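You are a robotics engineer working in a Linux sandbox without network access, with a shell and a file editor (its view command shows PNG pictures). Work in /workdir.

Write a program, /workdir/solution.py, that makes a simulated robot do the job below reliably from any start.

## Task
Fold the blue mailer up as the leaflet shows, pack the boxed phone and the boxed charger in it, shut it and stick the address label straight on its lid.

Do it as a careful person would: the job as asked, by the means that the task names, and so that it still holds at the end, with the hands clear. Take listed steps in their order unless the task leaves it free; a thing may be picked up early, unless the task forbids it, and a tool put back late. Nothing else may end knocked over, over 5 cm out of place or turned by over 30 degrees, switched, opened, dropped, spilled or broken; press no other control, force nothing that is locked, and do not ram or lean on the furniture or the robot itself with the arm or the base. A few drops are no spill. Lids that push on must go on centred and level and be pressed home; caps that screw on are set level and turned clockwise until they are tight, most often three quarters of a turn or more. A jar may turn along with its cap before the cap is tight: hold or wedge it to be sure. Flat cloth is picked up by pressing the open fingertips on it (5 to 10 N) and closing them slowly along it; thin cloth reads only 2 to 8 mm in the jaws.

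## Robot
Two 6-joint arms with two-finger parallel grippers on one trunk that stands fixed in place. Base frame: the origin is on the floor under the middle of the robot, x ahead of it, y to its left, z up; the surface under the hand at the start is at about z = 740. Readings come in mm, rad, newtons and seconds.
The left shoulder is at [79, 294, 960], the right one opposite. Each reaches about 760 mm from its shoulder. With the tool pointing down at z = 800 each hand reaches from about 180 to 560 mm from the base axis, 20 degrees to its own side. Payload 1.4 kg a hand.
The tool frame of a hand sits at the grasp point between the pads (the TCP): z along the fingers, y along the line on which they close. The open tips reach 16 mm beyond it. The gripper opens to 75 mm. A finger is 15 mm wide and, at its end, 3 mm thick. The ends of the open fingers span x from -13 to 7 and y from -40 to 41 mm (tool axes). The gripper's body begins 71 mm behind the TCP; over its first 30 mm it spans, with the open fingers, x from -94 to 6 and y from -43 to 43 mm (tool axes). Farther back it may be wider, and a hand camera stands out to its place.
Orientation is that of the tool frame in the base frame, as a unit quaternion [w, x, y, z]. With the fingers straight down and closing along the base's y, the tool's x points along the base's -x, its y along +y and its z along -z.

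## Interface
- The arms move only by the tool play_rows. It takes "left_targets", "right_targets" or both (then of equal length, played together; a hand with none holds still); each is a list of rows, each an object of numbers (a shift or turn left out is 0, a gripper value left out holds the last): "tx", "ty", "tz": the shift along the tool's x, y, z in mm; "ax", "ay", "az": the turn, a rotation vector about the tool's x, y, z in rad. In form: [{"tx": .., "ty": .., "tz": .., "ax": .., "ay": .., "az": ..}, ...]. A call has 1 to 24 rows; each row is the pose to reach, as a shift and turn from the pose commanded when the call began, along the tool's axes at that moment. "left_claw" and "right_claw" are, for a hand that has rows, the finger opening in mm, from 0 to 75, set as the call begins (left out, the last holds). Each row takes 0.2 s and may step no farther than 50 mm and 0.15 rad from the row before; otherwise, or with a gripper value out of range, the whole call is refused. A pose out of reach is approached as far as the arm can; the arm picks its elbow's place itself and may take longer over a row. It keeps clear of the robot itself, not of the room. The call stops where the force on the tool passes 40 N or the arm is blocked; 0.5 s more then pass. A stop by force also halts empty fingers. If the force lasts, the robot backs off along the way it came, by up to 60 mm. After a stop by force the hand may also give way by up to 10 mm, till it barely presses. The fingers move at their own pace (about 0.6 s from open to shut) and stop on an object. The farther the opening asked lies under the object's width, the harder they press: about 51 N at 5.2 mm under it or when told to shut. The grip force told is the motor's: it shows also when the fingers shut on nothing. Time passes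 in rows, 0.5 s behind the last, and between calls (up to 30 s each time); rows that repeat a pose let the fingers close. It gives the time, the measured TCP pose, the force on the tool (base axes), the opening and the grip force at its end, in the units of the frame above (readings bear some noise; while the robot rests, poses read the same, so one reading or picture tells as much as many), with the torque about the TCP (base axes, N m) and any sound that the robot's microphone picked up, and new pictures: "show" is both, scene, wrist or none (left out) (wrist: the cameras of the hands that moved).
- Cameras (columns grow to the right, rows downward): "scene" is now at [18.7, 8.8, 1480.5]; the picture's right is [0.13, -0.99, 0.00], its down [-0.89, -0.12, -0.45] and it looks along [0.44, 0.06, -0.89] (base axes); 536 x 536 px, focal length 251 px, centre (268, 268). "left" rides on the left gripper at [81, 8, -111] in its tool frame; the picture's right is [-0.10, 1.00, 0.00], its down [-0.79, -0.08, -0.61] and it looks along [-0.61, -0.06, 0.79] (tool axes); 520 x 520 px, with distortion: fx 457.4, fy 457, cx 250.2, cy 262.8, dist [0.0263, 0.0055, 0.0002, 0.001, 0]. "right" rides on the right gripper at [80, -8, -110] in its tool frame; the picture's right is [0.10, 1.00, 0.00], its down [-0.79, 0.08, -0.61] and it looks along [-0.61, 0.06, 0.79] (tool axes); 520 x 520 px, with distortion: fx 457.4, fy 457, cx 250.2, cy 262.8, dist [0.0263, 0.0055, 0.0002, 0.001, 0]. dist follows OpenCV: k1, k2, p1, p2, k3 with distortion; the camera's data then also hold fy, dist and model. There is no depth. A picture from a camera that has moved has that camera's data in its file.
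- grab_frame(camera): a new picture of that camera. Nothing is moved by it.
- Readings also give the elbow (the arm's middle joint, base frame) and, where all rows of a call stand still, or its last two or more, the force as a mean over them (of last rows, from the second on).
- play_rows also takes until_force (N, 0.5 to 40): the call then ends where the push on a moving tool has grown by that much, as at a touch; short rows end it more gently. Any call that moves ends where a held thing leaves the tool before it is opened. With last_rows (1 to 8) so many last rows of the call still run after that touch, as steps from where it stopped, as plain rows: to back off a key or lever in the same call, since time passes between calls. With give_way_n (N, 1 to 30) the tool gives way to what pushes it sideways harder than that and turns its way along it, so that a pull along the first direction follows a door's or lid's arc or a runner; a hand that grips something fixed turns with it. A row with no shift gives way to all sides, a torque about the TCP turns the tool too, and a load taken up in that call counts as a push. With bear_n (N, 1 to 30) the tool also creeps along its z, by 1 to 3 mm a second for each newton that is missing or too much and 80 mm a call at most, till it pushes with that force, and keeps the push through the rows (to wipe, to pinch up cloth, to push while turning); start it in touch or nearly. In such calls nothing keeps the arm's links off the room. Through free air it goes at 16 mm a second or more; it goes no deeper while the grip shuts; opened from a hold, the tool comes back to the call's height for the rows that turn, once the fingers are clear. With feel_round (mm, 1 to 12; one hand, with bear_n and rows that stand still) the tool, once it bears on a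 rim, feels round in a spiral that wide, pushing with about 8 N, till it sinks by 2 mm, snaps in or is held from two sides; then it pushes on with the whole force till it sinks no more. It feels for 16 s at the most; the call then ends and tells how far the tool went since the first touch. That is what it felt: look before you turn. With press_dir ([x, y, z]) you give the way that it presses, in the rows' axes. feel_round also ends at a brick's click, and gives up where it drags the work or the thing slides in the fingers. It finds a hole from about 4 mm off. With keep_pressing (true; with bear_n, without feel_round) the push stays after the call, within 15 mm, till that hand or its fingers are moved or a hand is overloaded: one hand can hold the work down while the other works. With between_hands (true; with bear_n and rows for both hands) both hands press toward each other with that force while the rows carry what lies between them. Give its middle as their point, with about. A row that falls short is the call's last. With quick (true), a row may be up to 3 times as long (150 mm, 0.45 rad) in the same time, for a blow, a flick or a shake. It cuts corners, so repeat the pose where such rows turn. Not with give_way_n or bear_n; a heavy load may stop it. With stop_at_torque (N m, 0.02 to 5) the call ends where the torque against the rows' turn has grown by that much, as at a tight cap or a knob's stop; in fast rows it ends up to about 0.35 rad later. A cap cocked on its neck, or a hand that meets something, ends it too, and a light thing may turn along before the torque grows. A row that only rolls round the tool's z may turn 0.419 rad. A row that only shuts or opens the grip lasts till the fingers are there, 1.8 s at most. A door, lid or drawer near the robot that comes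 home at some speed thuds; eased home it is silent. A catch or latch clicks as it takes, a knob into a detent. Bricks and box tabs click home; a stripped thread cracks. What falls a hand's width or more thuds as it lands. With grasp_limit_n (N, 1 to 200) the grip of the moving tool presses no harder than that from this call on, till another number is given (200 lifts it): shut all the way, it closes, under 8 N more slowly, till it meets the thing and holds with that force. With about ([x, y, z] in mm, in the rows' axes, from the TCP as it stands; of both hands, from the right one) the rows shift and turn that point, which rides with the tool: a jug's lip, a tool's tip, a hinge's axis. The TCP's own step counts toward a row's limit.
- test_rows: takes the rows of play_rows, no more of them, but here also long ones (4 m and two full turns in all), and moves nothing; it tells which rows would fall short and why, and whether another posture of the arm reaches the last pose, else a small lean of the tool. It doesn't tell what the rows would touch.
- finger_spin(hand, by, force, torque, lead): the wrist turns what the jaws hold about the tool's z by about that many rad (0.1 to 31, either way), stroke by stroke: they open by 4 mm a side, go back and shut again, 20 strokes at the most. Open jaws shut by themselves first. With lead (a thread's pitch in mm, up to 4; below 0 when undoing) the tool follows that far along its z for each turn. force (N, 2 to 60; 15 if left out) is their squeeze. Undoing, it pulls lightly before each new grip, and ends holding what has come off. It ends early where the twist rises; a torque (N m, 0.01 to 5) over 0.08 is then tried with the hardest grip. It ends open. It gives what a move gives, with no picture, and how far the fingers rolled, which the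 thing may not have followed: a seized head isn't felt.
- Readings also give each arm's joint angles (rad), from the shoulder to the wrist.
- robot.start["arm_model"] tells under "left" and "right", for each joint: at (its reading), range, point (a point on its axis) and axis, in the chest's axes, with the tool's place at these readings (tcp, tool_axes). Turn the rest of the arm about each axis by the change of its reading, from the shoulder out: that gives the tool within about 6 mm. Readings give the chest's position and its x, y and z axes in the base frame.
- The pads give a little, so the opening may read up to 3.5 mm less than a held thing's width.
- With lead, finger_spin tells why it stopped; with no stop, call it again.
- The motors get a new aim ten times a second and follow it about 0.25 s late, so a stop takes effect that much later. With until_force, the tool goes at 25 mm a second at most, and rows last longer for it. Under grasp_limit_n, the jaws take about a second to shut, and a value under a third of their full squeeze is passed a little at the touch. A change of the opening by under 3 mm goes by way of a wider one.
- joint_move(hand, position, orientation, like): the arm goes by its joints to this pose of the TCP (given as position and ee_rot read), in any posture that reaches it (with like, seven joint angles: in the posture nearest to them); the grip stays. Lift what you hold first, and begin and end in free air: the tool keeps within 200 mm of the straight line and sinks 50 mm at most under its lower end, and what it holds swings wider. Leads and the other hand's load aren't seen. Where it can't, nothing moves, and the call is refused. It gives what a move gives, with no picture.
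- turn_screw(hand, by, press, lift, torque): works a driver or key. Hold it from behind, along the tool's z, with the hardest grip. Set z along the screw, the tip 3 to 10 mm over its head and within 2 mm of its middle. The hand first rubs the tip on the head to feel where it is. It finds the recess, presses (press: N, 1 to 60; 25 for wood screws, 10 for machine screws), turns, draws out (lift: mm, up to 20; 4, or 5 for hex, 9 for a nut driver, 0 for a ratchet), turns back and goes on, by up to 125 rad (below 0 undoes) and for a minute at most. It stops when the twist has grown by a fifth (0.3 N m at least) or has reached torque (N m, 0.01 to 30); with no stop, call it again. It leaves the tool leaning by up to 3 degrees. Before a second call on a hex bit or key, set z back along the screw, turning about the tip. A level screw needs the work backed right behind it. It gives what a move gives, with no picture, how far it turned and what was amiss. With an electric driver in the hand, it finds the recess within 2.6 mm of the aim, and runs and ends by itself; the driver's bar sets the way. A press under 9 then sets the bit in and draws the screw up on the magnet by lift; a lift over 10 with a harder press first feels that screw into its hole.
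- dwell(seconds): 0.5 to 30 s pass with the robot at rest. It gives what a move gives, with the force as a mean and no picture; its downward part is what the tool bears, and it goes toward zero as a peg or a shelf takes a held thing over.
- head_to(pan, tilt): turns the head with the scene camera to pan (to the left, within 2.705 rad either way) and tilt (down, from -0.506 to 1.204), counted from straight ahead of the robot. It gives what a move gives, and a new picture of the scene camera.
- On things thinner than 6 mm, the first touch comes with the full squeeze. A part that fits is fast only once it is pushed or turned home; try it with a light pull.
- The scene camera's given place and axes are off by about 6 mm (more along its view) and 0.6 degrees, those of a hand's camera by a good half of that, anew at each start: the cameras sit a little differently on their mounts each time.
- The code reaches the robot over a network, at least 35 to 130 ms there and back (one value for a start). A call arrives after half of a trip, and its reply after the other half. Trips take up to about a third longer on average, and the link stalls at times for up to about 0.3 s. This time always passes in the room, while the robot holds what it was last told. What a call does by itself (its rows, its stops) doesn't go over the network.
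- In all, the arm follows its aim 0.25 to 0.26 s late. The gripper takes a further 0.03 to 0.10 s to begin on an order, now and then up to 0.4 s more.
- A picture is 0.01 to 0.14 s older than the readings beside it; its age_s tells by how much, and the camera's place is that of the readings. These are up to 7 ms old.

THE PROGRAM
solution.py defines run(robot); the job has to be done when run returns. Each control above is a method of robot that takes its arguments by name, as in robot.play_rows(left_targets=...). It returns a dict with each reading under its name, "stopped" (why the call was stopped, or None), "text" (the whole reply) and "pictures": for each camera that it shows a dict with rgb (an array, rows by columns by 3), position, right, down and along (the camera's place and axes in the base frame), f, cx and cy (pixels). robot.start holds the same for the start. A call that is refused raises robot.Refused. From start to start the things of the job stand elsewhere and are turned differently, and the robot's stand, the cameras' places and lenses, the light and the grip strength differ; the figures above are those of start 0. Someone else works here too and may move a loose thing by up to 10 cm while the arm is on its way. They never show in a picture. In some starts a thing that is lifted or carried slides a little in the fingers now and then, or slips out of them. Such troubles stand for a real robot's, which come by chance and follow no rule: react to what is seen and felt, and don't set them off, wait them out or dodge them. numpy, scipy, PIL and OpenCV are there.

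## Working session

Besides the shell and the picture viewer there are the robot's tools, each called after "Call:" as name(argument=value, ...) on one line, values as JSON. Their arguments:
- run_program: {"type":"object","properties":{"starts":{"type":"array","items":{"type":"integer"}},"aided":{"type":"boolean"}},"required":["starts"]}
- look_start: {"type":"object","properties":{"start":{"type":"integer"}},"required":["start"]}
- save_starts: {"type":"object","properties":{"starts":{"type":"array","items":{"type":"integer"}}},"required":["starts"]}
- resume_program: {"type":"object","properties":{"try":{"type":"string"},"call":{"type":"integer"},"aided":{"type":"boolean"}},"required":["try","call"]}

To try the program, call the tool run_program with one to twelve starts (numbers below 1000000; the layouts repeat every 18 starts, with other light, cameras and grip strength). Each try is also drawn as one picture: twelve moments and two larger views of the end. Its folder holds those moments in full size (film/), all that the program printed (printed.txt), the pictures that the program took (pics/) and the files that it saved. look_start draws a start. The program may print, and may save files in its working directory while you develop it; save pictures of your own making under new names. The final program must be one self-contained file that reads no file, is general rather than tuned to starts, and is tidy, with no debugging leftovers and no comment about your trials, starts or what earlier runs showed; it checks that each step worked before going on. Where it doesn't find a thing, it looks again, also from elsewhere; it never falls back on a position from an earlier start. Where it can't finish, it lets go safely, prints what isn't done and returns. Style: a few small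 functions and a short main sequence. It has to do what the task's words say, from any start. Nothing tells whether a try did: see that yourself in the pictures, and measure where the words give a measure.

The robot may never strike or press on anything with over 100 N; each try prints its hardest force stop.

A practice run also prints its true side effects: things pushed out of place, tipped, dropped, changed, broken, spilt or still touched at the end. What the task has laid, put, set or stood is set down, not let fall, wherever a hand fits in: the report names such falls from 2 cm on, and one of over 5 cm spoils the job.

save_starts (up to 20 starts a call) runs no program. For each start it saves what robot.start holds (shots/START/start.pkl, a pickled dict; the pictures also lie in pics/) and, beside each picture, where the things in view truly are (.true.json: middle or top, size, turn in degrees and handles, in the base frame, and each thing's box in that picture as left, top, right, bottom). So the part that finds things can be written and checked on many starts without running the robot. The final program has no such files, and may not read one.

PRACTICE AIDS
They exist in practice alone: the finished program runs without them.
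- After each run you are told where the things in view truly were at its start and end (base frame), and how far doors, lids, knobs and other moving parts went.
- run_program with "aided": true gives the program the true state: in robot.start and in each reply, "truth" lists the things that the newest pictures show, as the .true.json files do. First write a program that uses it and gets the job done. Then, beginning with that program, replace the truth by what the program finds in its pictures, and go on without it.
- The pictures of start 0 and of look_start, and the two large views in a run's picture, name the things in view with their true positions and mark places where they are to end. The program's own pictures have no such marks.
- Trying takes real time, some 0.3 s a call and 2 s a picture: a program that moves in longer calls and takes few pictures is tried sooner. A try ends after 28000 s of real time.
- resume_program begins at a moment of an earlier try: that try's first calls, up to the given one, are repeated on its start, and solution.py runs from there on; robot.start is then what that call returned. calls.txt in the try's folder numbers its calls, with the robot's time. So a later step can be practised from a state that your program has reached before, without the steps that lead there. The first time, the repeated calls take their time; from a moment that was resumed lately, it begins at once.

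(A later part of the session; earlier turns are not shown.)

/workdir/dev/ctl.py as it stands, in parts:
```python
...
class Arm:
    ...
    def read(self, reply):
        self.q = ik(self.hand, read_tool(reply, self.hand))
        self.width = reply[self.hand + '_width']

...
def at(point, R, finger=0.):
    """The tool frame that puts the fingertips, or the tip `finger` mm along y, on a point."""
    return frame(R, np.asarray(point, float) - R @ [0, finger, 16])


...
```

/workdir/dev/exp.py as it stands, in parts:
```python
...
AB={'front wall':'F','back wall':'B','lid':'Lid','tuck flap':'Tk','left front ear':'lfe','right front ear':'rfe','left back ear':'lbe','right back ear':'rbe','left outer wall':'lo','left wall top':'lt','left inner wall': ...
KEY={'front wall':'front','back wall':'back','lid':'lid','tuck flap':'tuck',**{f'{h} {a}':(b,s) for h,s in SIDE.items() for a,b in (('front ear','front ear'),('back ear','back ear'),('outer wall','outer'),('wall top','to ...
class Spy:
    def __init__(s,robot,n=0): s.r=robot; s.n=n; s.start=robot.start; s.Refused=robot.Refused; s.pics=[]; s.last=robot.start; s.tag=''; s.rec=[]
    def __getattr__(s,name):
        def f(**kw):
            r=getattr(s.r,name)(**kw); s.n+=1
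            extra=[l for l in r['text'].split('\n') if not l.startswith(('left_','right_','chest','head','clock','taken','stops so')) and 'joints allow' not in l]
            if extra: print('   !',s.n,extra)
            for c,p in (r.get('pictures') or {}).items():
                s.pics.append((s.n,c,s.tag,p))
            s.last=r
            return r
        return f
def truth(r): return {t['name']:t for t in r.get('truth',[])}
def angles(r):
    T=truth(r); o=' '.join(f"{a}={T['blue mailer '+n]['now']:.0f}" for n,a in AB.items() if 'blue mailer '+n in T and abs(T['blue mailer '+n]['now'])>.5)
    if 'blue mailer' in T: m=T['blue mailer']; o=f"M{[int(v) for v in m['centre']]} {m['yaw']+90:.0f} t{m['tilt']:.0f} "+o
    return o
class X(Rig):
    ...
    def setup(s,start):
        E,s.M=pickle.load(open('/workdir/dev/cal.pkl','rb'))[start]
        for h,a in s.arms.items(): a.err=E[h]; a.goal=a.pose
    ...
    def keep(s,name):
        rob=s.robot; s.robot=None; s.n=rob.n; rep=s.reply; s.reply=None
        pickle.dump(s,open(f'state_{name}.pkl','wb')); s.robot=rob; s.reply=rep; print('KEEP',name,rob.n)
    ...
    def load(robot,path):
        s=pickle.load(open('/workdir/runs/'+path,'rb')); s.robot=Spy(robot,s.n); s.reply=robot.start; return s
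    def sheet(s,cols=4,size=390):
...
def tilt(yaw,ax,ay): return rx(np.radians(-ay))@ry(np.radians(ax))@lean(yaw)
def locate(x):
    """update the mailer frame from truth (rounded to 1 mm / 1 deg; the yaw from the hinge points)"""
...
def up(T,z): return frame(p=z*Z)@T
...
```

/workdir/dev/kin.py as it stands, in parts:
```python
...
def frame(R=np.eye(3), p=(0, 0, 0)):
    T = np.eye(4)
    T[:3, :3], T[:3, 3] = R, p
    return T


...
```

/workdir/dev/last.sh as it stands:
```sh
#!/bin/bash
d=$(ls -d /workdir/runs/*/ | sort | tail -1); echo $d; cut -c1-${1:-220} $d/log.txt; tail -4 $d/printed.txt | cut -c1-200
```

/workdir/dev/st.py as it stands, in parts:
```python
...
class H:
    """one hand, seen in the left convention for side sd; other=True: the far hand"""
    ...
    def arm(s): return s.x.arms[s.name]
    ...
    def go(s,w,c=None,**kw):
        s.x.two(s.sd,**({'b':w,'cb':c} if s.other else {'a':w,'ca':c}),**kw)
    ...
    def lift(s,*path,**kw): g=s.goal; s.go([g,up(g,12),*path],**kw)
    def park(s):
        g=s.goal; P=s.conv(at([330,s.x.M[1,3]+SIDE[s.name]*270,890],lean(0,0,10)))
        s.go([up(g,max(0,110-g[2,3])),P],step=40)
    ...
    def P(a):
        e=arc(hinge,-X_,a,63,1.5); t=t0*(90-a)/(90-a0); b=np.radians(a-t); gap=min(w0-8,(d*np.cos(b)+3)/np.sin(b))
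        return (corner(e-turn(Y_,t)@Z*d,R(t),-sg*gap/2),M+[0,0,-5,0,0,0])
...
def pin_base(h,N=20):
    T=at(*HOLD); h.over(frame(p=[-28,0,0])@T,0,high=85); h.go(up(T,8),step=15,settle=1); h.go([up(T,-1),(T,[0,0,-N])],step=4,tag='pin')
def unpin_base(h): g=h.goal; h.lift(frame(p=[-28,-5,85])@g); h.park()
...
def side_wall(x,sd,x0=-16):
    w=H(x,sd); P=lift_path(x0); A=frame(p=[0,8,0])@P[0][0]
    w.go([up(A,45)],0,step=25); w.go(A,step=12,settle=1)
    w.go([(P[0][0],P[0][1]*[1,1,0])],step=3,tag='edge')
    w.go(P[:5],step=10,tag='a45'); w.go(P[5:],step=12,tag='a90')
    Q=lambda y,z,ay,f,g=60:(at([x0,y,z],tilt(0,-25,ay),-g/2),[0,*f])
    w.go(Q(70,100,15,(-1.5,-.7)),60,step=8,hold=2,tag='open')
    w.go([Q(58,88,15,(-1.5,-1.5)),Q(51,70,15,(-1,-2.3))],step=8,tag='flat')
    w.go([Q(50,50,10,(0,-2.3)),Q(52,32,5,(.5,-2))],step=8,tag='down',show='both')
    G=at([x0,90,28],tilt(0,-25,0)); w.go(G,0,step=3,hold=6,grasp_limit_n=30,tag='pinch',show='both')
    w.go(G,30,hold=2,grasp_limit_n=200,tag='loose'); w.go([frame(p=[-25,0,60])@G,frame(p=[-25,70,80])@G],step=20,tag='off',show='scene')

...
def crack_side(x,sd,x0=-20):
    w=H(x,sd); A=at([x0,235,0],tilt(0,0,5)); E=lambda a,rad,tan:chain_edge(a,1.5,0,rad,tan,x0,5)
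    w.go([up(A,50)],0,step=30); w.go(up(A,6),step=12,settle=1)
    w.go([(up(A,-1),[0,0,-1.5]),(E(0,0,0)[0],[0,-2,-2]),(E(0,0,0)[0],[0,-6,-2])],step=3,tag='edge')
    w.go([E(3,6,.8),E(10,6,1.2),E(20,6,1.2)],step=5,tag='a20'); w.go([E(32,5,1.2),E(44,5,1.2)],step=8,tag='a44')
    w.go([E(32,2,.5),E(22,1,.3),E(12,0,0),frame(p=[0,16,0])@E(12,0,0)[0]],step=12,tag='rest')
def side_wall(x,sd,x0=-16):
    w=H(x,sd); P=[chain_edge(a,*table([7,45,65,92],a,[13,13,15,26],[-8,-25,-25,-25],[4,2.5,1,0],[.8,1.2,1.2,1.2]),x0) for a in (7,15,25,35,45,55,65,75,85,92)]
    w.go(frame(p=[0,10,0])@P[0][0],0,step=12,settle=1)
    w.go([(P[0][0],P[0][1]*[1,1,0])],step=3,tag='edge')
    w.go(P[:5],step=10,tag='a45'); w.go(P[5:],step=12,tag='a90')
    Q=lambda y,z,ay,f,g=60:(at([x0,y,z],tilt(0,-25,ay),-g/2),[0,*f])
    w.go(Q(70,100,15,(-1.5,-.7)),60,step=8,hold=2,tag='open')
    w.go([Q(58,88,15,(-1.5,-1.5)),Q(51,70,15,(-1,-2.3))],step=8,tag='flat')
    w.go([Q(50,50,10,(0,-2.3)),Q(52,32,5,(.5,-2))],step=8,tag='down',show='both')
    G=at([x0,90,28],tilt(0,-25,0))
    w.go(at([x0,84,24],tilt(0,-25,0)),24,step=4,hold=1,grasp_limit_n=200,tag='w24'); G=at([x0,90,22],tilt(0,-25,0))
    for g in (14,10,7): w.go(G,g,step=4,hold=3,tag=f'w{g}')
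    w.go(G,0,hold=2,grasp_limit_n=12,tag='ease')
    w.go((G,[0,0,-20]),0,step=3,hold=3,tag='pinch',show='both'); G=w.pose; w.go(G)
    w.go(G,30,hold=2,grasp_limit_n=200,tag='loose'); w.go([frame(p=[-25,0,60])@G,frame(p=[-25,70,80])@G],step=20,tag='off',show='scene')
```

```bash
cd /workdir/dev; python - <<'E'
s=open('/workdir/dev/st.py').read()
a=s.index("    w.go(at([x0,84,24],tilt(0,-25,0)),24")
s=s[:a]+"    w.go(at([x0,84,30],tilt(0,-25,0)),24,step=4,hold=1,grasp_limit_n=200,tag='w24')\n"
s=s.replace("tag='down',show='both'","tag='down'")
open('/workdir/dev/st.py','w').write(s)
s=open('/workdir/dev/exp.py').read()
s=s.replace("""{T['blue mailer '+n]['now']:.0f}" for n,a in AB.items() if 'blue mailer '+n in T and abs(T['blue mailer '+n]['now'])>.5)""","""{T['blue mailer '+n]['now']:.{int(a in FINE)}f}" for n,a in AB.items() if 'blue mailer '+n in T and a not in QUIET and abs(T['blue mailer '+n]['now'])>1.5)""").replace("class Spy:","FINE=[]; QUIET=[]\nclass Spy:")
open('/workdir/dev/exp.py','w').write(s)
E
cat > ../solution.py <<'E'
import sys; sys.path.insert(0,'/workdir/dev')
from st import *
FINE+=['ro','rt','ri']; QUIET+=['lfe','lbe']
def run(robot):
    x=X.load(robot,'055_start0/state_pried.pkl'); locate(x)
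    try:
        sd=-1; w=H(x,sd); h=H(x,sd,True); x0=-16
        side_wall(x,sd); x.keep('w24')
        G=at([x0,90,30],tilt(0,-25,0))
        w.go(G,0,step=4,hold=5,grasp_limit_n=40,tag='shut'); print(x.reply['right_finger_force'])
        w.go(G,0,hold=5,grasp_limit_n=6,tag='ease'); print(x.reply['right_finger_force'])
        for z in (25,18,10):
            w.go((at([x0,90,z],tilt(0,-25,0)),[0,0,-8]),step=3,hold=1,tag='drag'); print(x.reply['right_finger_force'])
        w.go(w.pose,20,hold=1,grasp_limit_n=200,tag='loose',show='both')
        w.go([at([x0-20,90,76],tilt(0,-25,0))],step=25); w.go(at([-10,89,72],tilt(0,-25,0)),0,hold=1,tag='over')
        w.go([at([-10,89,68],tilt(0,-25,0)),(at([-10,89,68],tilt(0,-25,0)),[0,0,-22])],step=3,tag='press',show='both')
        w.lift(frame(p=[-25,70,50])@w.goal,tag='off'); w.park(); unpin_base(h); locate(x); x.keep('side')
    finally: x.sheet()
E
```

```text
(no output)
```

Call:
resume_program(try="055_start0", call=148, aided=true)

```text
start 0: the program ran to its end; ended at 390 s after 24 calls; force stops 0; side effects: none; picture: runs/057_start0/film.png
truly, at the start (base frame, mm): blue mailer middle [376.0, 36.0, 741.0], turned -86.0 degrees; boxed phone middle [547.0, -158.0, 749.0], turned 46.0 degrees; blue mailer inside top [380.0, 37.0, 743.0], turned -86.0 degrees; boxed charger middle [366.0, -279.0, 750.0], turned 77.0 degrees; address label middle [414.0, 384.0, 815.0], turned -90.0 degrees; blue mailer left wall top middle [363.0, 196.0, 741.0], turned to -0.0 degrees (shut 90.0, open 0.0); blue mailer left outer wall middle [366.0, 161.0, 741.0], turned to -0.0 degrees (shut 90.0, open 0.0); blue mailer left inner wall middle [360.0, 229.0, 741.0], turned to -0.0 degrees (shut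 90.0, open 0.0); blue mailer left front ear middle [286.0, 142.0, 741.0], turned to -0.0 degrees (shut 90.0, open 0.0); blue mailer left back ear middle [448.0, 155.0, 741.0], turned to 0.0 degrees (shut 90.0, open 0.0); blue mailer front wall middle [293.0, 30.0, 741.0], turned to 0.0 degrees (shut 90.0, open 0.0); blue mailer right front ear middle [303.0, -82.0, 741.0], turned to -0.0 degrees (shut 90.0, open 0.0); blue mailer back wall middle [459.0, 43.0, 741.0], turned to -0.0 degrees (shut 90.0, open 0.0); blue mailer left lid wing middle [531.0, 154.0, 741.0], turned to 0.0 degrees (shut 90.0, open 0.0); label feeder middle [457.0, 384.0, 777.0], turned -90.0 degrees; blue mailer right inner wall middle [391.0, -157.0, 741.0], turned to -0.0 degrees (shut 90.0, open 0.0)
truly, at the end (base frame, mm): blue mailer middle [384.0, 31.0, 741.0], turned -92.0 degrees; boxed phone middle [547.0, -158.0, 749.0], turned 46.0 degrees; blue mailer inside top [388.0, 31.0, 743.0], turned -92.0 degrees; boxed charger middle [366.0, -279.0, 750.0], turned 77.0 degrees; address label middle [414.0, 384.0, 815.0], turned -90.0 degrees; blue mailer right wall top middle [379.0, -100.0, 794.0], turned to 50.5 degrees (shut 90.0, open 0.0); blue mailer left inner wall middle [391.0, 225.0, 742.0], turned to -0.1 degrees (shut 90.0, open 0.0); blue mailer right inner wall middle [380.0, -70.0, 804.0], turned to 65.9 degrees (shut 90.0, open 0.0); label feeder middle [457.0, 384.0, 777.0], turned -90.0 degrees; blue mailer right lid wing middle [442.0, -76.0, 854.0], turned to 1.0 degrees (shut 90.0, open 0.0); blue mailer left wall top middle [390.0, 191.0, 742.0], turned to -0.2 degrees (shut 90.0, open 0.0); blue mailer right outer wall middle [380.0, -82.0, 766.0], turned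 to 51.4 degrees (shut 90.0, open 0.0); blue mailer left lid wing middle [450.0, 134.0, 854.0], turned to -0.0 degrees (shut 90.0, open 0.0); blue mailer left front ear middle [355.0, 122.0, 774.0], turned to 90.4 degrees (shut 90.0, open 0.0); blue mailer left outer wall middle [389.0, 156.0, 742.0], turned to 0.3 degrees (shut 90.0, open 0.0); blue mailer right back ear middle [412.0, -62.0, 773.0], turned to 84.7 degrees (shut 90.0, open 0.0)
truly, parts that move: blue mailer left wall top turns from 90 (shut) to 0 (open) degrees: -0 at the start, -0.2 to -0 on the way, -0.2 at the end; blue mailer left outer wall turns from 90 (shut) to 0 (open) degrees: -0 at the start, -0 to 0.4 on the way, 0.3 at the end; blue mailer left inner wall turns from 90 (shut) to 0 (open) degrees: -0 at the start, -0.1 to -0 on the way, -0.1 at the end; blue mailer left front ear turns from 90 (shut) to 0 (open) degrees: -0 at the start, -0 to 90.5 on the way, 90.4 at the end; blue mailer left back ear turns from 90 (shut) to 0 (open) degrees: 0 at the start, 0 to 84.6 on the way, 84.5 at the end; blue mailer front wall turns from 90 (shut) to 0 (open) degrees: 0 at the start, 0 to 84.6 on the way, 84 at the end; blue mailer right front ear turns from 90 (shut) to 0 (open) degrees: -0 at the start, -0 to 92 on the way, 92 at the end; blue mailer back wall turns from 90 (shut) to 0 (open) degrees: -0 at the start, -0 to 85.3 on the way, 84.7 at the end
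```

```bash
cd /workdir/dev; ./last.sh 190 | tail -n +7
```

```text
156 flat       r [-16.2 -78.3  61.1] e[-0.2  1.7 -1.1] f[ 0.4  0.4 -3.4] w60 r4 | M[385, 31, 741] -2 t0 F=84 B=85 rfe=92 rbe=90 ro=90.4 rt=80.0 ri=11.9 
157 down       r [-16.1 -79.1  28.8] e[-0.1  2.7 -0.6] f[ 0.1 -1.7 -1. ] w60 r5 | M[385, 31, 741] -2 t0 F=84 B=85 rfe=91 rbe=90 ro=90.1 rt=93.0 ri=41.2 
158 w24        r [-16.5 -84.1  29.2] e[-0.5 -0.1 -0.8] f[ 0.2 -0.  -0.1] w22 r4 | M[385, 31, 741] -2 t0 F=85 B=85 rfe=90 rbe=89 ro=89.5 rt=93.6 ri=68.4 r.fing~front ear-:4 r.fing~outer-:0 r.
KEEP w24 158
159 shut       r [-16.6 -90.5  31.6] e[-0.6 -0.5  1.6] f[ 0.2 -0.3  0.5] w9 r4 | M[385, 31, 741] -2 t0 F=84 B=85 rfe=90 rbe=90 ro=90.0 rt=68.8 ri=111.2 r.fing~front ear-:2 r.fing~outer-:0 r.
36.9
160 ease       r [-16.7 -90.5  31.6] e[-0.7 -0.5  1.6] f[ 0.3 -0.2  0.1] w9 r3 | M[385, 31, 741] -2 t0 F=84 B=85 rfe=90 rbe=90 ro=90.0 rt=68.8 ri=111.2 r.fing~front ear-:2 r.fing~outer-:0 r.
36.8
161 drag       r [-17.4 -91.2  30.1] e[-1.4 -1.2  5.1] f[  1.6   0.4 -11.9] w9 r17 | M[384, 31, 741] -2 t0 F=84 B=85 rfe=90 rbe=90 ro=90.0 rt=68.8 ri=111.2 r.fing~front ear-:2 r.fing~outer-:
36.1
162 drag       r [-17.7 -90.9  29.9] e[-1.7 -0.9 11.9] f[  3.4   1.4 -16.9] w9 r21 | M[384, 31, 741] -2 t0 F=84 B=85 rfe=90 rbe=90 ro=90.0 rt=68.9 ri=111.1 r.fing~front ear-:2 r.fing~outer-:
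36.9
163 drag       r [-17.8 -90.7  28.9] e[-1.8 -0.7 18.9] f[  4.9   2.4 -21.7] w9 r26 | M[384, 31, 741] -2 t0 F=84 B=85 rfe=90 rbe=90 ro=90.1 rt=69.3 ri=110.7 r.fing~front ear-:2 r.fing~outer-:
36.7
164 loose      r [-17.  -87.3  30.6] e[0.8 3.4 1.7] f[-0.  -0.1  0. ] w20 r8 | M[385, 31, 741] -2 t0 F=84 B=85 rfe=89 rbe=89 ro=89.0 rt=70.5 ri=96.9 r.fing~outer-:1 r.fing~top-:2 r.fing~inne
166 over       r [ -9.7 -89.8  71.6] e[ 0.3 -0.8 -0.4] f[-0.3 -0.1  0.6] w0 r5 | M[384, 31, 741] -2 t0 F=84 B=85 rfe=87 rbe=85 ro=51.1 rt=53.0 ri=65.1 
167 press      r [-15.4 -92.7  64.6] e[-5.4 -3.7 -3.4] f[  0.3   0.1 -22.7] w0 r24 | M[384, 31, 741] -2 t0 F=84 B=85 rfe=89 rbe=87 ro=52.0 rt=50.6 ri=67.8 
168 off        r [ -34.9 -160.   120.5] e[ 0.1 -1.   2.5] f[ 0.4  0.3 -1.4] w0 r5 | M[384, 31, 741] -2 t0 F=84 B=85 rfe=92 ro=51.5 rt=50.5 ri=65.9 
    located 172 [384.   31.3] -2.0 M[384, 31, 741] -2 t0 rfe=92 ro=51.4 rt=50.5 ri=65.9
KEEP side 172
```

```bash
cd /workdir/dev; cat > ../solution.py <<'E'
import sys; sys.path.insert(0,'/workdir/dev')
from st import *
FINE+=['ro','rt','ri']; QUIET+=['lfe','lbe','F','B','rfe','rbe']
def run(robot):
    x=X.load(robot,'057_start0/state_w24.pkl'); x.check=lambda:x.reply['right_finger_force']
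    try:
        sd=-1; w=H(x,sd); h=H(x,sd,True); x0=-16
        G=at([x0,90,30],tilt(0,-25,0))
        w.go(G,0,step=4,hold=5,grasp_limit_n=40,tag='shut')
        for lim in (7,12,18):
            w.go(G,13,hold=2,settle=1,tag='open')
            w.go(G,0,hold=8,grasp_limit_n=lim,tag=f'close{lim}')
            for z in (25,15):
                w.go((at([x0,90,z],tilt(0,-25,0)),[0,0,-lim]),step=3,hold=1,tag='drag')
            w.go(w.pose)
        w.go(w.pose,20,hold=1,grasp_limit_n=200,tag='loose')
        w.go([at([x0-20,90,76],tilt(0,-25,0))],step=25,tag='up')
    finally: pass
E
```

```text
(no output)
```

Call:
resume_program(try="057_start0", call=158, aided=true)

```text
start 0: the program ran to its end; ended at 388 s after 21 calls; force stops 0; side effects: pc mailer is still touched; picture: runs/058_start0/film.png
truly, at the start (base frame, mm): blue mailer middle [376.0, 36.0, 741.0], turned -86.0 degrees; boxed phone middle [547.0, -158.0, 749.0], turned 46.0 degrees; blue mailer inside top [380.0, 37.0, 743.0], turned -86.0 degrees; boxed charger middle [366.0, -279.0, 750.0], turned 77.0 degrees; address label middle [414.0, 384.0, 815.0], turned -90.0 degrees; blue mailer left wall top middle [363.0, 196.0, 741.0], turned to -0.0 degrees (shut 90.0, open 0.0); blue mailer left outer wall middle [366.0, 161.0, 741.0], turned to -0.0 degrees (shut 90.0, open 0.0); blue mailer left inner wall middle [360.0, 229.0, 741.0], turned to -0.0 degrees (shut 90.0, open 0.0); blue mailer left front ear middle [286.0, 142.0, 741.0], turned to -0.0 degrees (shut 90.0, open 0.0); blue mailer left back ear middle [448.0, 155.0, 741.0], turned to 0.0 degrees (shut 90.0, open 0.0); blue mailer front wall middle [293.0, 30.0, 741.0], turned to 0.0 degrees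 (shut 90.0, open 0.0); blue mailer right front ear middle [303.0, -82.0, 741.0], turned to -0.0 degrees (shut 90.0, open 0.0); blue mailer back wall middle [459.0, 43.0, 741.0], turned to -0.0 degrees (shut 90.0, open 0.0); blue mailer left lid wing middle [531.0, 154.0, 741.0], turned to 0.0 degrees (shut 90.0, open 0.0); label feeder middle [457.0, 384.0, 777.0], turned -90.0 degrees; blue mailer right inner wall middle [391.0, -157.0, 741.0], turned to -0.0 degrees (shut 90.0, open 0.0)
truly, at the end (base frame, mm): blue mailer middle [384.0, 32.0, 741.0], turned -92.0 degrees; boxed phone middle [547.0, -158.0, 749.0], turned 46.0 degrees; blue mailer inside top [388.0, 31.0, 743.0], turned -92.0 degrees; boxed charger middle [366.0, -279.0, 750.0], turned 77.0 degrees; blue mailer right wall top middle [382.0, -59.0, 805.0], turned to 84.5 degrees (shut 90.0, open 0.0); blue mailer left front ear middle [355.0, 122.0, 774.0], turned to 90.4 degrees (shut 90.0, open 0.0); blue mailer right front ear middle [349.0, -58.0, 774.0], turned to 89.4 degrees (shut 90.0, open 0.0); blue mailer front wall middle [330.0, 33.0, 773.0], turned to 83.9 degrees (shut 90.0, open 0.0); blue mailer right inner wall middle [382.0, -55.0, 774.0], turned to 94.8 degrees (shut 90.0, open 0.0); blue mailer right outer wall middle [381.0, -62.0, 773.0], turned to 89.5 degrees (shut 90.0, open 0.0); blue mailer left back ear middle [419.0, 122.0, 774.0], turned to 84.5 degrees (shut 90.0, open 0.0); blue mailer back wall middle [439.0, 30.0, 773.0], turned to 84.6 degrees (shut 90.0, open 0.0); blue mailer left outer wall middle [389.0, 156.0, 742.0], turned to 0.4 degrees (shut 90.0, open 0.0); blue mailer right back ear middle [413.0, -60.0, 774.0], turned to 89.4 degrees (shut 90.0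, open 0.0); blue mailer right lid wing middle [443.0, -76.0, 854.0], turned to 1.0 degrees (shut 90.0, open 0.0); blue mailer left wall top middle [390.0, 191.0, 742.0], turned to -0.2 degrees (shut 90.0, open 0.0)
truly, parts that move: blue mailer left wall top turns from 90 (shut) to 0 (open) degrees: -0 at the start, -0.2 to -0 on the way, -0.2 at the end; blue mailer left outer wall turns from 90 (shut) to 0 (open) degrees: -0 at the start, -0 to 0.4 on the way, 0.4 at the end; blue mailer left inner wall turns from 90 (shut) to 0 (open) degrees: -0 at the start, -0 to -0 on the way, -0 at the end; blue mailer left front ear turns from 90 (shut) to 0 (open) degrees: -0 at the start, -0 to 90.5 on the way, 90.4 at the end; blue mailer left back ear turns from 90 (shut) to 0 (open) degrees: 0 at the start, 0 to 84.6 on the way, 84.5 at the end; blue mailer front wall turns from 90 (shut) to 0 (open) degrees: 0 at the start, 0 to 84.6 on the way, 83.9 at the end; blue mailer right front ear turns from 90 (shut) to 0 (open) degrees: -0 at the start, -0 to 92 on the way, 89.4 at the end; blue mailer back wall turns from 90 (shut) to 0 (open) degrees: -0 at the start, -0 to 85.3 on the way, 84.6 at the end
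```

```bash
cd /workdir/dev; ./last.sh 190
```

```text
/workdir/runs/058_start0/
159 shut       r [-16.1 -90.5  31.3] e[-0.1 -0.5  1.3] f[ 0.2 -0.1  0.1] w9 r5 | M[385, 31, 741] -2 t0 ro=90.0 rt=69.1 ri=110.9 37.7
161 open       r [-14.6 -89.3  30.1] e[1.4 0.7 0.1] f[ 0.1 -0.2  0. ] w13 r8 | M[385, 31, 741] -2 t0 ro=89.7 rt=69.7 ri=107.7 0.1
162 close7     r [-14.8 -90.3  29.8] e[ 1.2 -0.3 -0.2] f[-0.1  0.2 -0.2] w9 r6 | M[385, 31, 741] -2 t0 ro=90.0 rt=70.0 ri=110.1 24.9
163 drag       r [-15.  -91.5  28.6] e[ 1.  -1.5  3.6] f[ 0.8  0.5 -9.8] w9 r14 | M[385, 31, 741] -2 t0 ro=89.9 rt=70.1 ri=109.9 24.8
164 drag       r [-15.2 -90.4  27.9] e[ 0.8 -0.4 12.9] f[  3.2   1.9 -16.8] w9 r22 | M[385, 31, 741] -2 t0 ro=90.0 rt=70.3 ri=109.7 24.6
167 open       r [-15.9 -88.3  31.2] e[0.1 1.7 1.2] f[-0.2  0.1  0.7] w13 r4 | M[385, 31, 741] -2 t0 ro=89.8 rt=69.4 ri=109.2 0.0
168 close12    r [-15.5 -90.2  31.1] e[ 0.5 -0.2  1.1] f[-0.1  0.2  0.3] w9 r2 | M[385, 31, 741] -2 t0 ro=90.2 rt=69.6 ri=110.4 22.9
169 drag       r [-16.9 -91.2  28.9] e[-0.9 -1.2  3.9] f[  1.6   0.8 -16.8] w9 r18 | M[385, 31, 741] -2 t0 ro=90.1 rt=70.1 ri=110.0 23.6
170 drag       r [-17.  -91.2  27.3] e[-1.  -1.2 12.3] f[  3.4   1.8 -22.2] w9 r24 | M[385, 31, 741] -2 t0 ro=90.0 rt=79.6 ri=100.8 24.1
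   ! 171 ['heard: click']
173 open       r [-16.4 -89.1  31.4] e[-0.4  0.9  1.4] f[-0.5 -0.   1.2] w13 r3 | M[385, 31, 741] -2 t0 ro=89.6 rt=79.4 ri=99.9 0.2
174 close18    r [-16.4 -90.2  31.1] e[-0.4 -0.2  1.1] f[0.3 0.1 0. ] w9 r2 | M[385, 31, 741] -2 t0 ro=90.2 rt=80.1 ri=100.3 18.9
175 drag       r [-19.9 -92.8  26.4] e[-3.9 -2.8  1.4] f[  0.9   0.2 -20.3] w10 r23 | M[385, 31, 741] -2 t0 ro=89.9 rt=80.5 ri=99.9 19.3
176 drag       r [-18.8 -92.6  16.1] e[-2.8 -2.6  1.1] f[  1.2   0.5 -21.4] w9 r22 | M[385, 32, 741] -2 t0 ro=90.0 rt=85.1 ri=95.3 19.1
178 loose      r [-18.  -89.9  18.8] e[-1.8  0.1 -0. ] f[-0.2 -0.2  0.9] w20 r4 | M[384, 32, 741] -2 t0 ro=89.5 rt=84.5 ri=94.8 0.0
179 up         r [-38.4 -90.8  75.7] e[-2.4 -0.8 -0.3] f[-0.3 -0.4  2.1] w20 r4 | M[384, 32, 741] -2 t0 ro=89.5 rt=84.5 ri=94.8 0.0
```

```bash
cd /workdir/dev
cat >> st.py <<'E'
def seat(x,sd,x0=-16):
    w=H(x,sd); G=lambda z:at([x0,90,z],tilt(0,-25,0))
    w.go(G(30),7.5,step=4,hold=3,tag='shut')
    for k in range(3):
        grip=x.reply[w.name+'_finger_force']; print('grip',grip,w.arm.width)
        w.go([(G(30),[0,0,-min(1.2*grip+2,29)]),(G(24),[0,0,-min(1.2*grip+2,29)])],step=3,hold=2,tag='drag'); ok='click' in x.reply['text']
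        w.go(w.pose); ok|='click' in x.reply['text']
        if ok: break
        w.go(G(30),14,hold=2); w.go(G(30),0,hold=6,grasp_limit_n=18,tag='again')
    w.go(w.pose,22,hold=1,grasp_limit_n=200,tag='loose'); w.go([at([x0-20,90,78],tilt(0,-25,0))],step=25)
    T=at([-8,90,68],tilt(0,-22,0)); w.go(up(T,7),0,hold=1,settle=1); w.go([up(T,-1),(T,[0,0,-22])],step=3,tag='press'); w.lift(frame(p=[-25,70,50])@w.goal,tag='off')
E
cat > ../solution.py <<'E'
import sys; sys.path.insert(0,'/workdir/dev')
from st import *
QUIET+=['lfe','lbe','rfe','rbe']
def run(robot):
    x=X.load(robot,'057_start0/state_w24.pkl')
    try:
        sd=-1; w=H(x,sd); h=H(x,sd,True)
        seat(x,sd); w.park(); unpin_base(h); locate(x); x.keep('side')
        sd=1; w=H(x,sd); h=H(x,sd,True)
        pin_base(h); crack_side(x,sd); side_wall(x,sd); seat(x,sd); w.park(); unpin_base(h); locate(x); x.keep('box')
    finally: x.sheet()
E
```

```text
(no output)
```

Call:
resume_program(try="057_start0", call=158, aided=true)

```text
start 0: the program ran to its end; ended at 464 s after 50 calls; force stops 0; side effects: none; picture: runs/059_start0/film.png
truly, at the start (base frame, mm): blue mailer middle [376.0, 36.0, 741.0], turned -86.0 degrees; boxed phone middle [547.0, -158.0, 749.0], turned 46.0 degrees; blue mailer inside top [380.0, 37.0, 743.0], turned -86.0 degrees; boxed charger middle [366.0, -279.0, 750.0], turned 77.0 degrees; address label middle [414.0, 384.0, 815.0], turned -90.0 degrees; blue mailer left wall top middle [363.0, 196.0, 741.0], turned to -0.0 degrees (shut 90.0, open 0.0); blue mailer left outer wall middle [366.0, 161.0, 741.0], turned to -0.0 degrees (shut 90.0, open 0.0); blue mailer left inner wall middle [360.0, 229.0, 741.0], turned to -0.0 degrees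 (shut 90.0, open 0.0); blue mailer left front ear middle [286.0, 142.0, 741.0], turned to -0.0 degrees (shut 90.0, open 0.0); blue mailer left back ear middle [448.0, 155.0, 741.0], turned to 0.0 degrees (shut 90.0, open 0.0); blue mailer front wall middle [293.0, 30.0, 741.0], turned to 0.0 degrees (shut 90.0, open 0.0); blue mailer right front ear middle [303.0, -82.0, 741.0], turned to -0.0 degrees (shut 90.0, open 0.0); blue mailer back wall middle [459.0, 43.0, 741.0], turned to -0.0 degrees (shut 90.0, open 0.0); blue mailer left lid wing middle [531.0, 154.0, 741.0], turned to 0.0 degrees (shut 90.0, open 0.0); label feeder middle [457.0, 384.0, 777.0], turned -90.0 degrees; blue mailer right inner wall middle [391.0, -157.0, 741.0], turned to -0.0 degrees (shut 90.0, open 0.0)
truly, at the end (base frame, mm): blue mailer middle [384.0, 31.0, 741.0], turned -92.0 degrees; boxed phone middle [547.0, -158.0, 749.0], turned 46.0 degrees; blue mailer inside top [388.0, 31.0, 743.0], turned -92.0 degrees; boxed charger middle [366.0, -279.0, 750.0], turned 77.0 degrees; address label middle [414.0, 384.0, 815.0], turned -90.0 degrees; label feeder middle [457.0, 384.0, 777.0], turned -90.0 degrees; blue mailer right lid wing middle [443.0, -76.0, 854.0], turned to 1.0 degrees (shut 90.0, open 0.0); blue mailer right wall top middle [381.0, -59.0, 805.0], turned to 88.2 degrees (shut 90.0, open 0.0); blue mailer left lid wing middle [450.0, 134.0, 854.0], turned to -0.0 degrees (shut 90.0, open 0.0); blue mailer left wall top middle [387.0, 121.0, 805.0], turned to 85.1 degrees (shut 90.0, open 0.0); blue mailer left front ear middle [355.0, 122.0, 774.0], turned to 89.4 degrees (shut 90.0, open 0.0); blue mailer right outer wall middle [381.0, -63.0, 773.0], turned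 to 89.5 degrees (shut 90.0, open 0.0); blue mailer left outer wall middle [387.0, 124.0, 773.0], turned to 89.5 degrees (shut 90.0, open 0.0); blue mailer right inner wall middle [381.0, -56.0, 774.0], turned to 91.1 degrees (shut 90.0, open 0.0); blue mailer left inner wall middle [387.0, 117.0, 774.0], turned to 94.2 degrees (shut 90.0, open 0.0); blue mailer left back ear middle [419.0, 120.0, 774.0], turned to 89.4 degrees (shut 90.0, open 0.0)
truly, parts that move: blue mailer left wall top turns from 90 (shut) to 0 (open) degrees: -0 at the start, -0.2 to 93.4 on the way, 85.1 at the end; blue mailer left outer wall turns from 90 (shut) to 0 (open) degrees: -0 at the start, -0 to 90.4 on the way, 89.5 at the end; blue mailer left inner wall turns from 90 (shut) to 0 (open) degrees: -0 at the start, -0.1 to 109.5 on the way, 94.2 at the end; blue mailer left front ear turns from 90 (shut) to 0 (open) degrees: -0 at the start, -0 to 90.5 on the way, 89.4 at the end; blue mailer left back ear turns from 90 (shut) to 0 (open) degrees: 0 at the start, 0 to 90.1 on the way, 89.4 at the end; blue mailer front wall turns from 90 (shut) to 0 (open) degrees: 0 at the start, 0 to 84.6 on the way, 84.3 at the end; blue mailer right front ear turns from 90 (shut) to 0 (open) degrees: -0 at the start, -0 to 91.4 on the way, 89.4 at the end; blue mailer back wall turns from 90 (shut) to 0 (open) degrees: -0 at the start, -0 to 84.7 on the way, 84.5 at the end
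```

```bash
cd /workdir/dev; ./last.sh 200
```

```text
/workdir/runs/059_start0/
159 shut       r [-15.6 -90.3  30.5] e[ 0.4 -0.3  0.5] f[-0.1  0.   0.1] w9 r6 | M[385, 32, 741] -2 t0 F=85 B=85 ro=90 rt=69 ri=111 r.fing~front ear-:3 r.fing~outer-:0 r.fing~top-:0 r.fing~inner-:0
grip 31.2 8.8
160 drag       r [-21.5 -95.5  21.7] e[-5.5 -5.5 -2.3] f[  0.5   0.1 -24.1] w9 r28 | M[385, 32, 741] -2 t0 F=85 B=85 ro=90 rt=70 ri=110 r.fing~front ear-:0 r.fing~outer-:1 r.fing~top-:0 r.fing~inner-:
163 again      r [-15.  -89.7  32.7] e[1.  0.3 2.7] f[ 0.5  0.8 -1.9] w9 r2 | M[385, 32, 741] -2 t0 F=84 B=85 ro=90 rt=74 ri=106 r.fing~front ear-:2 r.fing~outer-:0 r.fing~top-:0 r.fing~inner-:0
grip 16.2 8.9
   ! 164 ['heard: click']
164 drag       r [-20.9 -94.1  15.4] e[-4.9 -4.1 -8.6] f[ -1.1  -0.4 -19. ] w9 r19 | M[385, 32, 741] -2 t0 F=84 B=85 ro=90 rt=84 ri=96 r.fing~front ear-:0 r.fing~outer-:2 r.fing~top-:0 r.fing~inner-:0
166 loose      r [-16.9 -87.8  17.7] e[-0.9  2.1 -0.6] f[-0.1 -0.1  0.5] w22 r3 | M[385, 32, 741] -2 t0 F=84 B=85 ro=90 rt=84 ri=96 r.fing~outer-:3
170 press      r [-10.7 -93.3  67.1] e[-2.7 -3.3 -0.9] f[ -0.1   0.  -21.2] w0 r19 | M[385, 32, 741] -2 t0 F=84 B=85 ro=90 rt=88 ri=92 
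171 off        r [ -33.  -161.6  119.9] e[ 0.  -1.6  1.9] f[-0.2  0.3 -0.6] w0 r6 | M[385, 32, 741] -2 t0 F=84 B=85 ro=90 rt=88 ri=91 
    located 175 [385.   31.7] -2.0 M[385, 32, 741] -2 t0 ro=90 rt=88 ri=91
KEEP side 175
179 pin        r [-15.2 -44.8   2.9] e[-3.2 -4.8 -1.1] f[ -0.4  -0.3 -17.6] w0 r16 | M[385, 32, 741] -2 t0 F=84 B=85 ro=90 rt=88 ri=91 
183 edge       l [-17.8 224.4   1.7] e[ 2.2 -1.8  1.7] f[-0.1 -5.8 -2.2] w0 r7 | M[385, 32, 741] -2 t0 F=84 B=85 ro=90 rt=88 ri=91 
184 a20        l [-18.  213.9  44.6] e[ 2.  -4.5  0.4] f[-0.  -5.4  0. ] w0 r6 | M[385, 31, 741] -2 t0 F=84 B=85 lo=7 lt=14 li=13 ro=90 rt=88 ri=91 
185 a44        l [-18.2 180.9  88.8] e[ 1.8 -8.9 -1.2] f[-0.2 -2.7  1.2] w0 r3 | M[385, 31, 741] -2 t0 F=84 B=85 lo=25 lt=27 li=15 ro=90 rt=88 ri=91 
186 rest       l [-23.5 238.5  24.5] e[-3.5 -0.8 -2.4] f[0.1 0.1 2.8] w0 r3 | M[385, 31, 741] -2 t0 F=84 B=85 lo=7 lt=10 ro=90 rt=88 ri=91 
189 edge       l [-15.6 221.6   6.8] e[ 0.4 -3.7  2.5] f[ 0.2 -3.4 -2.2] w0 r10 | M[385, 31, 741] -2 t0 F=84 B=85 lo=2 lt=16 li=5 ro=90 rt=88 ri=91 l.fing~inner+:1
190 a45        l [-13.7 179.6  83.6] e[ 2.3 -8.6  3.5] f[ 0.2 -1.2 -1.6] w0 r5 | M[384, 31, 741] -2 t0 F=84 B=85 lo=30 lt=26 li=11 ro=90 rt=88 ri=91 l.fing~inner+:3
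191 a90        l [-14.2  87.3 105.4] e[ 1.8 -4.9  0.5] f[-0.2 -0.5  0.3] w0 r3 | M[384, 31, 741] -2 t0 F=84 B=85 lo=86 lt=19 li=6 ro=90 rt=88 ri=91 
192 open       l [-13.1  93.8  93.6] e[ 2.9 -5.2  1.4] f[-0.6 -0.2  0.1] w60 r5 | M[384, 31, 741] -2 t0 F=84 B=84 lo=90 lt=33 li=12 ro=90 rt=88 ri=91 
193 flat       l [-15.3  78.3  60.8] e[ 0.7 -1.7 -1.4] f[-0.  -0.6 -2.9] w60 r5 | M[384, 31, 741] -2 t0 F=84 B=84 lo=90 lt=82 li=12 ro=90 rt=88 ri=91 
194 down       l [-17.5  79.2  27.5] e[-1.5 -2.7 -1.9] f[-0.4  1.9 -0.1] w60 r6 | M[384, 31, 741] -2 t0 F=84 B=84 lo=90 lt=93 li=42 ro=90 rt=88 ri=91 
195 w24        l [-17.5  83.   28.3] e[-1.5 -1.  -1.7] f[-0.3  0.2  1. ] w24 r4 | M[384, 31, 741] -2 t0 F=84 B=84 lo=89 lt=93 li=68 ro=90 rt=88 ri=91 l.fing~front ear+:3 l.fing~outer+:0 l.fing~top+:1
196 shut       l [-17.4  89.5  29.2] e[-1.4 -0.5 -0.8] f[-0.4  0.   0.9] w9 r6 | M[384, 31, 741] -2 t0 F=84 B=84 lo=90 lt=71 li=110 ro=90 rt=88 ri=91 l.fing~front ear+:2 l.fing~outer+:0 l.fing~top+:0 
grip 24.5 9.0
   ! 197 ['heard: click']
197 drag       l [-24.8  92.6  21.3] e[-8.8  2.6 -2.7] f[  0.5   0.2 -23. ] w9 r25 | M[384, 31, 741] -2 t0 F=84 B=84 lo=90 lt=81 li=100 ro=90 rt=88 ri=91 l.fing~front ear+:1 l.fing~outer+:2 l.fing~top
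199 loose      l [-17.1  89.1  28.4] e[-0.1 -0.5  0.6] f[-0.4  0.3  1.1] w22 r4 | M[384, 31, 741] -2 t0 F=84 B=84 lo=90 lt=81 li=98 ro=90 rt=88 ri=91 
203 press      l [-13.1  91.9  65.6] e[-5.1  1.9 -2.4] f[ -0.4   0.1 -19.9] w0 r17 | M[384, 31, 741] -2 t0 F=84 lo=90 lt=85 li=94 ro=90 rt=88 ri=91 
204 off        l [-35.6 160.3 120.8] e[-2.6  0.3  2.8] f[ 0.  -0.6 -1. ] w0 r4 | M[384, 31, 741] -2 t0 F=84 B=84 lo=90 lt=85 li=94 ro=90 rt=88 ri=91 
    located 208 [384.  31.] -2.0 M[384, 31, 741] -2 t0 lo=90 lt=85 li=94 ro=90 rt=88 ri=91
KEEP box 208
```

```bash
cd /workdir/dev
cat > ../solution.py <<'E'
import sys; sys.path.insert(0,'/workdir/dev')
from st import *
def run(robot):
    x=X.load(robot,'059_start0/state_box.pkl'); W=inv(x.M)
    try:
        x.go(left=W@at([420,384,860],tilt(0,0,0)),cl=75,show='wrist',tag='top')
        x.go(left=W@at([385,384,832],tilt(0,-38,0)),show='wrist',tag='front')
        x.go(left=[W@at([385,384,900],tilt(0,0,0)),W@at([385,360,845],tilt(70,0,-40))],show='wrist',tag='side')
        x.go(right=W@at([530,-150,830],tilt(0,-10,0)),cr=75,show='wrist',tag='phone')
        x.go(right=W@at([370,-280,810],tilt(0,0,0)),show='both',tag='charger')
    finally: x.sheet(3,520)
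E
```

```text
(no output)
```

Call:
resume_program(try="059_start0", call=208, aided=true)

```text
start 0: the program ran to its end; ended at 481 s after 5 calls; force stops 0; side effects: none; picture: runs/060_start0/film.png
truly, at the start (base frame, mm): blue mailer middle [376.0, 36.0, 741.0], turned -86.0 degrees; boxed phone middle [547.0, -158.0, 749.0], turned 46.0 degrees; blue mailer inside top [380.0, 37.0, 743.0], turned -86.0 degrees; boxed charger middle [366.0, -279.0, 750.0], turned 77.0 degrees; address label middle [414.0, 384.0, 815.0], turned -90.0 degrees; blue mailer left wall top middle [363.0, 196.0, 741.0], turned to -0.0 degrees (shut 90.0, open 0.0); blue mailer left outer wall middle [366.0, 161.0, 741.0], turned to -0.0 degrees (shut 90.0, open 0.0); blue mailer left inner wall middle [360.0, 229.0, 741.0], turned to -0.0 degrees (shut 90.0, open 0.0); blue mailer left front ear middle [286.0, 142.0, 741.0], turned to -0.0 degrees (shut 90.0, open 0.0); blue mailer left back ear middle [448.0, 155.0, 741.0], turned to 0.0 degrees (shut 90.0, open 0.0); blue mailer front wall middle [293.0, 30.0, 741.0], turned to 0.0 degrees (shut 90.0, open 0.0); blue mailer right front ear middle [303.0, -82.0, 741.0], turned to -0.0 degrees (shut 90.0, open 0.0); blue mailer back wall middle [459.0, 43.0, 741.0], turned to -0.0 degrees (shut 90.0, open 0.0); blue mailer left lid wing middle [531.0, 154.0, 741.0], turned to 0.0 degrees (shut 90.0, open 0.0); label feeder middle [457.0, 384.0, 777.0], turned -90.0 degrees; blue mailer right inner wall middle [391.0, -157.0, 741.0], turned to -0.0 degrees (shut 90.0, open 0.0)
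truly, at the end (base frame, mm): blue mailer middle [383.0, 32.0, 741.0], turned -91.0 degrees; boxed phone middle [547.0, -158.0, 749.0], turned 46.0 degrees; blue mailer inside top [387.0, 32.0, 743.0], turned -91.0 degrees; boxed charger middle [366.0, -279.0, 750.0], turned 77.0 degrees; address label middle [414.0, 384.0, 815.0], turned -90.0 degrees; label feeder middle [457.0, 384.0, 777.0], turned -90.0 degrees; blue mailer left inner wall middle [386.0, 226.0, 742.0], turned to 0.3 degrees (shut 90.0, open 0.0); blue mailer left wall top middle [385.0, 192.0, 742.0], turned to 0.3 degrees (shut 90.0, open 0.0); blue mailer left lid wing middle [447.0, 136.0, 854.0], turned to -0.0 degrees (shut 90.0, open 0.0); blue mailer left outer wall middle [385.0, 157.0, 742.0], turned to 0.0 degrees (shut 90.0, open 0.0); blue mailer right lid wing middle [443.0, -74.0, 854.0], turned to 1.0 degrees (shut 90.0, open 0.0); blue mailer right wall top middle [381.0, -58.0, 805.0], turned to 86.5 degrees (shut 90.0, open 0.0); blue mailer right inner wall middle [381.0, -54.0, 774.0], turned to 92.9 degrees (shut 90.0, open 0.0); blue mailer left back ear middle [416.0, 124.0, 774.0], turned to 84.4 degrees (shut 90.0, open 0.0); blue mailer front wall middle [328.0, 33.0, 773.0], turned to 83.7 degrees (shut 90.0, open 0.0); blue mailer lid middle [445.0, 31.0, 854.0], turned to -0.1 degrees (shut 90.0, open 0.0)
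truly, parts that move: blue mailer left wall top turns from 90 (shut) to 0 (open) degrees: -0 at the start, -0.5 to 0.3 on the way, 0.3 at the end; blue mailer left outer wall turns from 90 (shut) to 0 (open) degrees: -0 at the start, -0 to 0.4 on the way, 0 at the end; blue mailer left inner wall turns from 90 (shut) to 0 (open) degrees: -0 at the start, -0.3 to 0.3 on the way, 0.3 at the end; blue mailer left front ear turns from 90 (shut) to 0 (open) degrees: -0 at the start, -0 to 90.6 on the way, 80.5 at the end; blue mailer left back ear turns from 90 (shut) to 0 (open) degrees: 0 at the start, 0 to 84.5 on the way, 84.4 at the end; blue mailer front wall turns from 90 (shut) to 0 (open) degrees: 0 at the start, 0 to 84.6 on the way, 83.7 at the end; blue mailer right front ear turns from 90 (shut) to 0 (open) degrees: -0 at the start, -0 to 91.4 on the way, 89.4 at the end; blue mailer back wall turns from 90 (shut) to 0 (open) degrees: -0 at the start, -0 to 84.7 on the way, 84.4 at the end
```

View /workdir/v/s0.png

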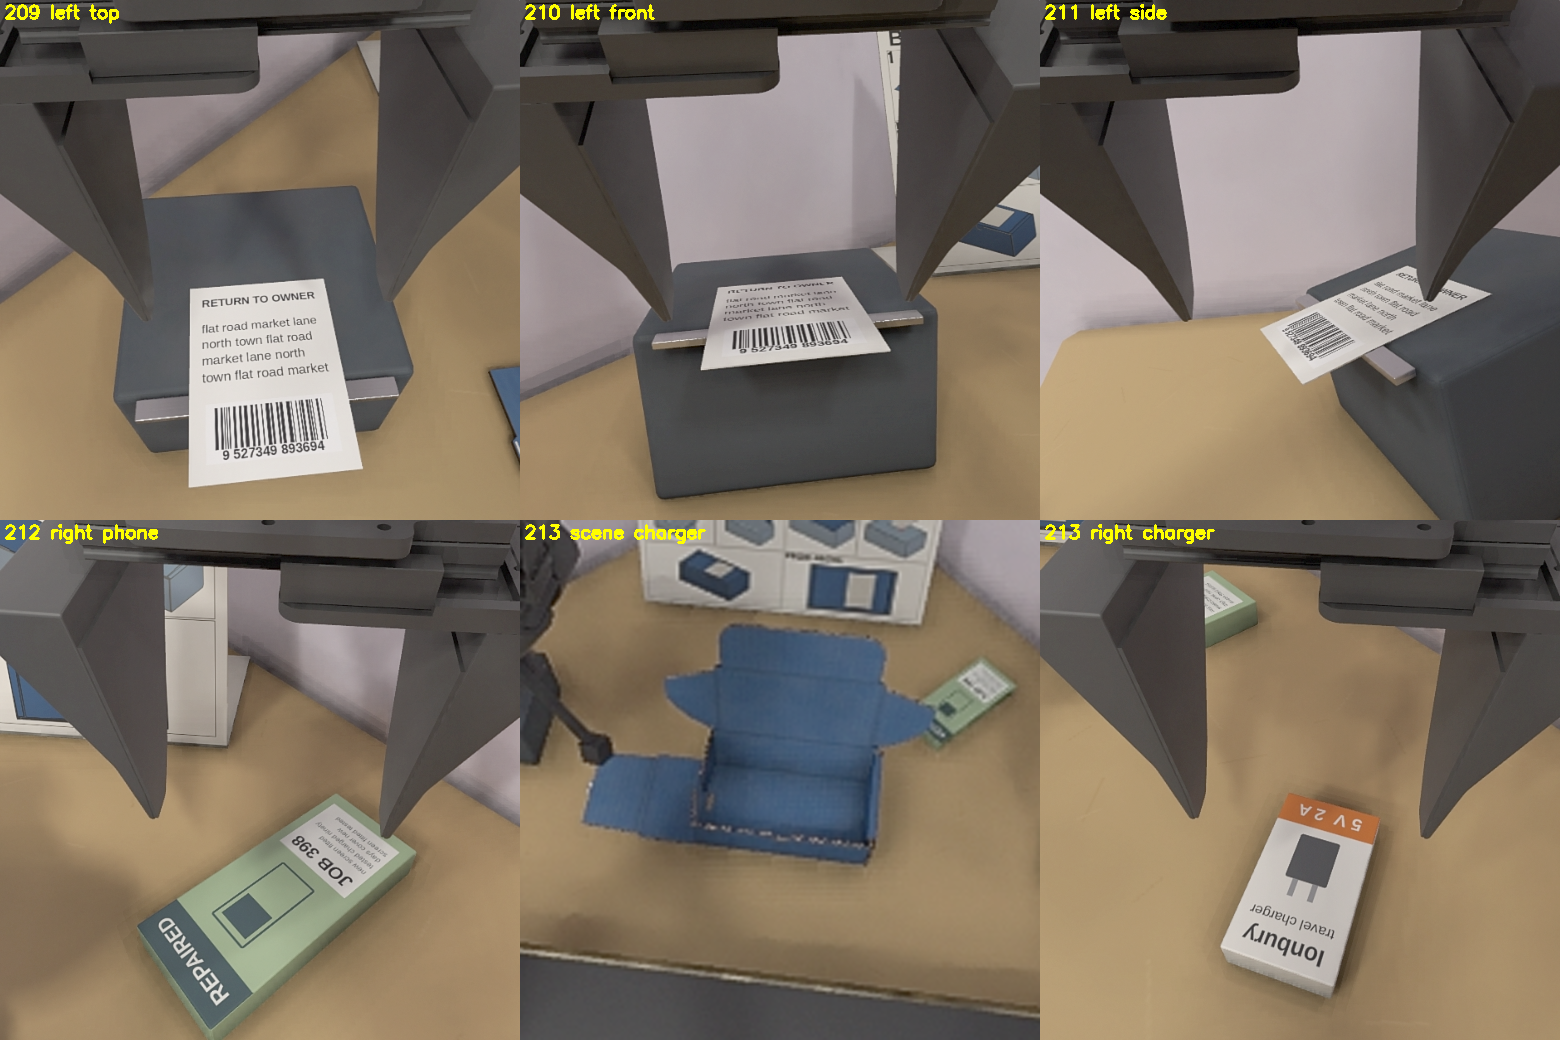

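```bash
cd /workdir/dev
cat > ../solution.py <<'E'
import sys; sys.path.insert(0,'/workdir/dev')
from st import *
def lab(x): print('   label',truth(x.robot.last).get('address label'), x.reply['left_finger_force'])
def run(robot):
    x=X(Spy(robot)); x.setup('start0'); M=x.M; x.M=frame(p=[0,0,740]); x.check=lambda:''
    try:
        R=tilt(0,0,0); P=lambda a,z,R=R:at([a,384,z],R)
        x.go(left=[P(340,200),P(381,110)],cl=75,step=35); x.go(left=P(381,85),settle=1); x.go(left=P(381,70),step=5,settle=1,show='wrist',tag='down'); lab(x)
        x.go(left=P(381,70),cl=57,hold=3,show='wrist',tag='57'); lab(x)
        x.go(left=[P(381,85)],step=3,show='wrist',tag='up'); lab(x)
        x.go(left=[P(385,110)],step=5,show='wrist',tag='up'); lab(x)
        x.go(left=[P(385,150)],step=8,show='wrist',tag='up'); lab(x)
        x.go(left=[at([360,200,80],R)],step=20,show='wrist',tag='moved'); lab(x); x.keep('label')
    finally: x.sheet(3,520)
E
```

```text
(no output)
```

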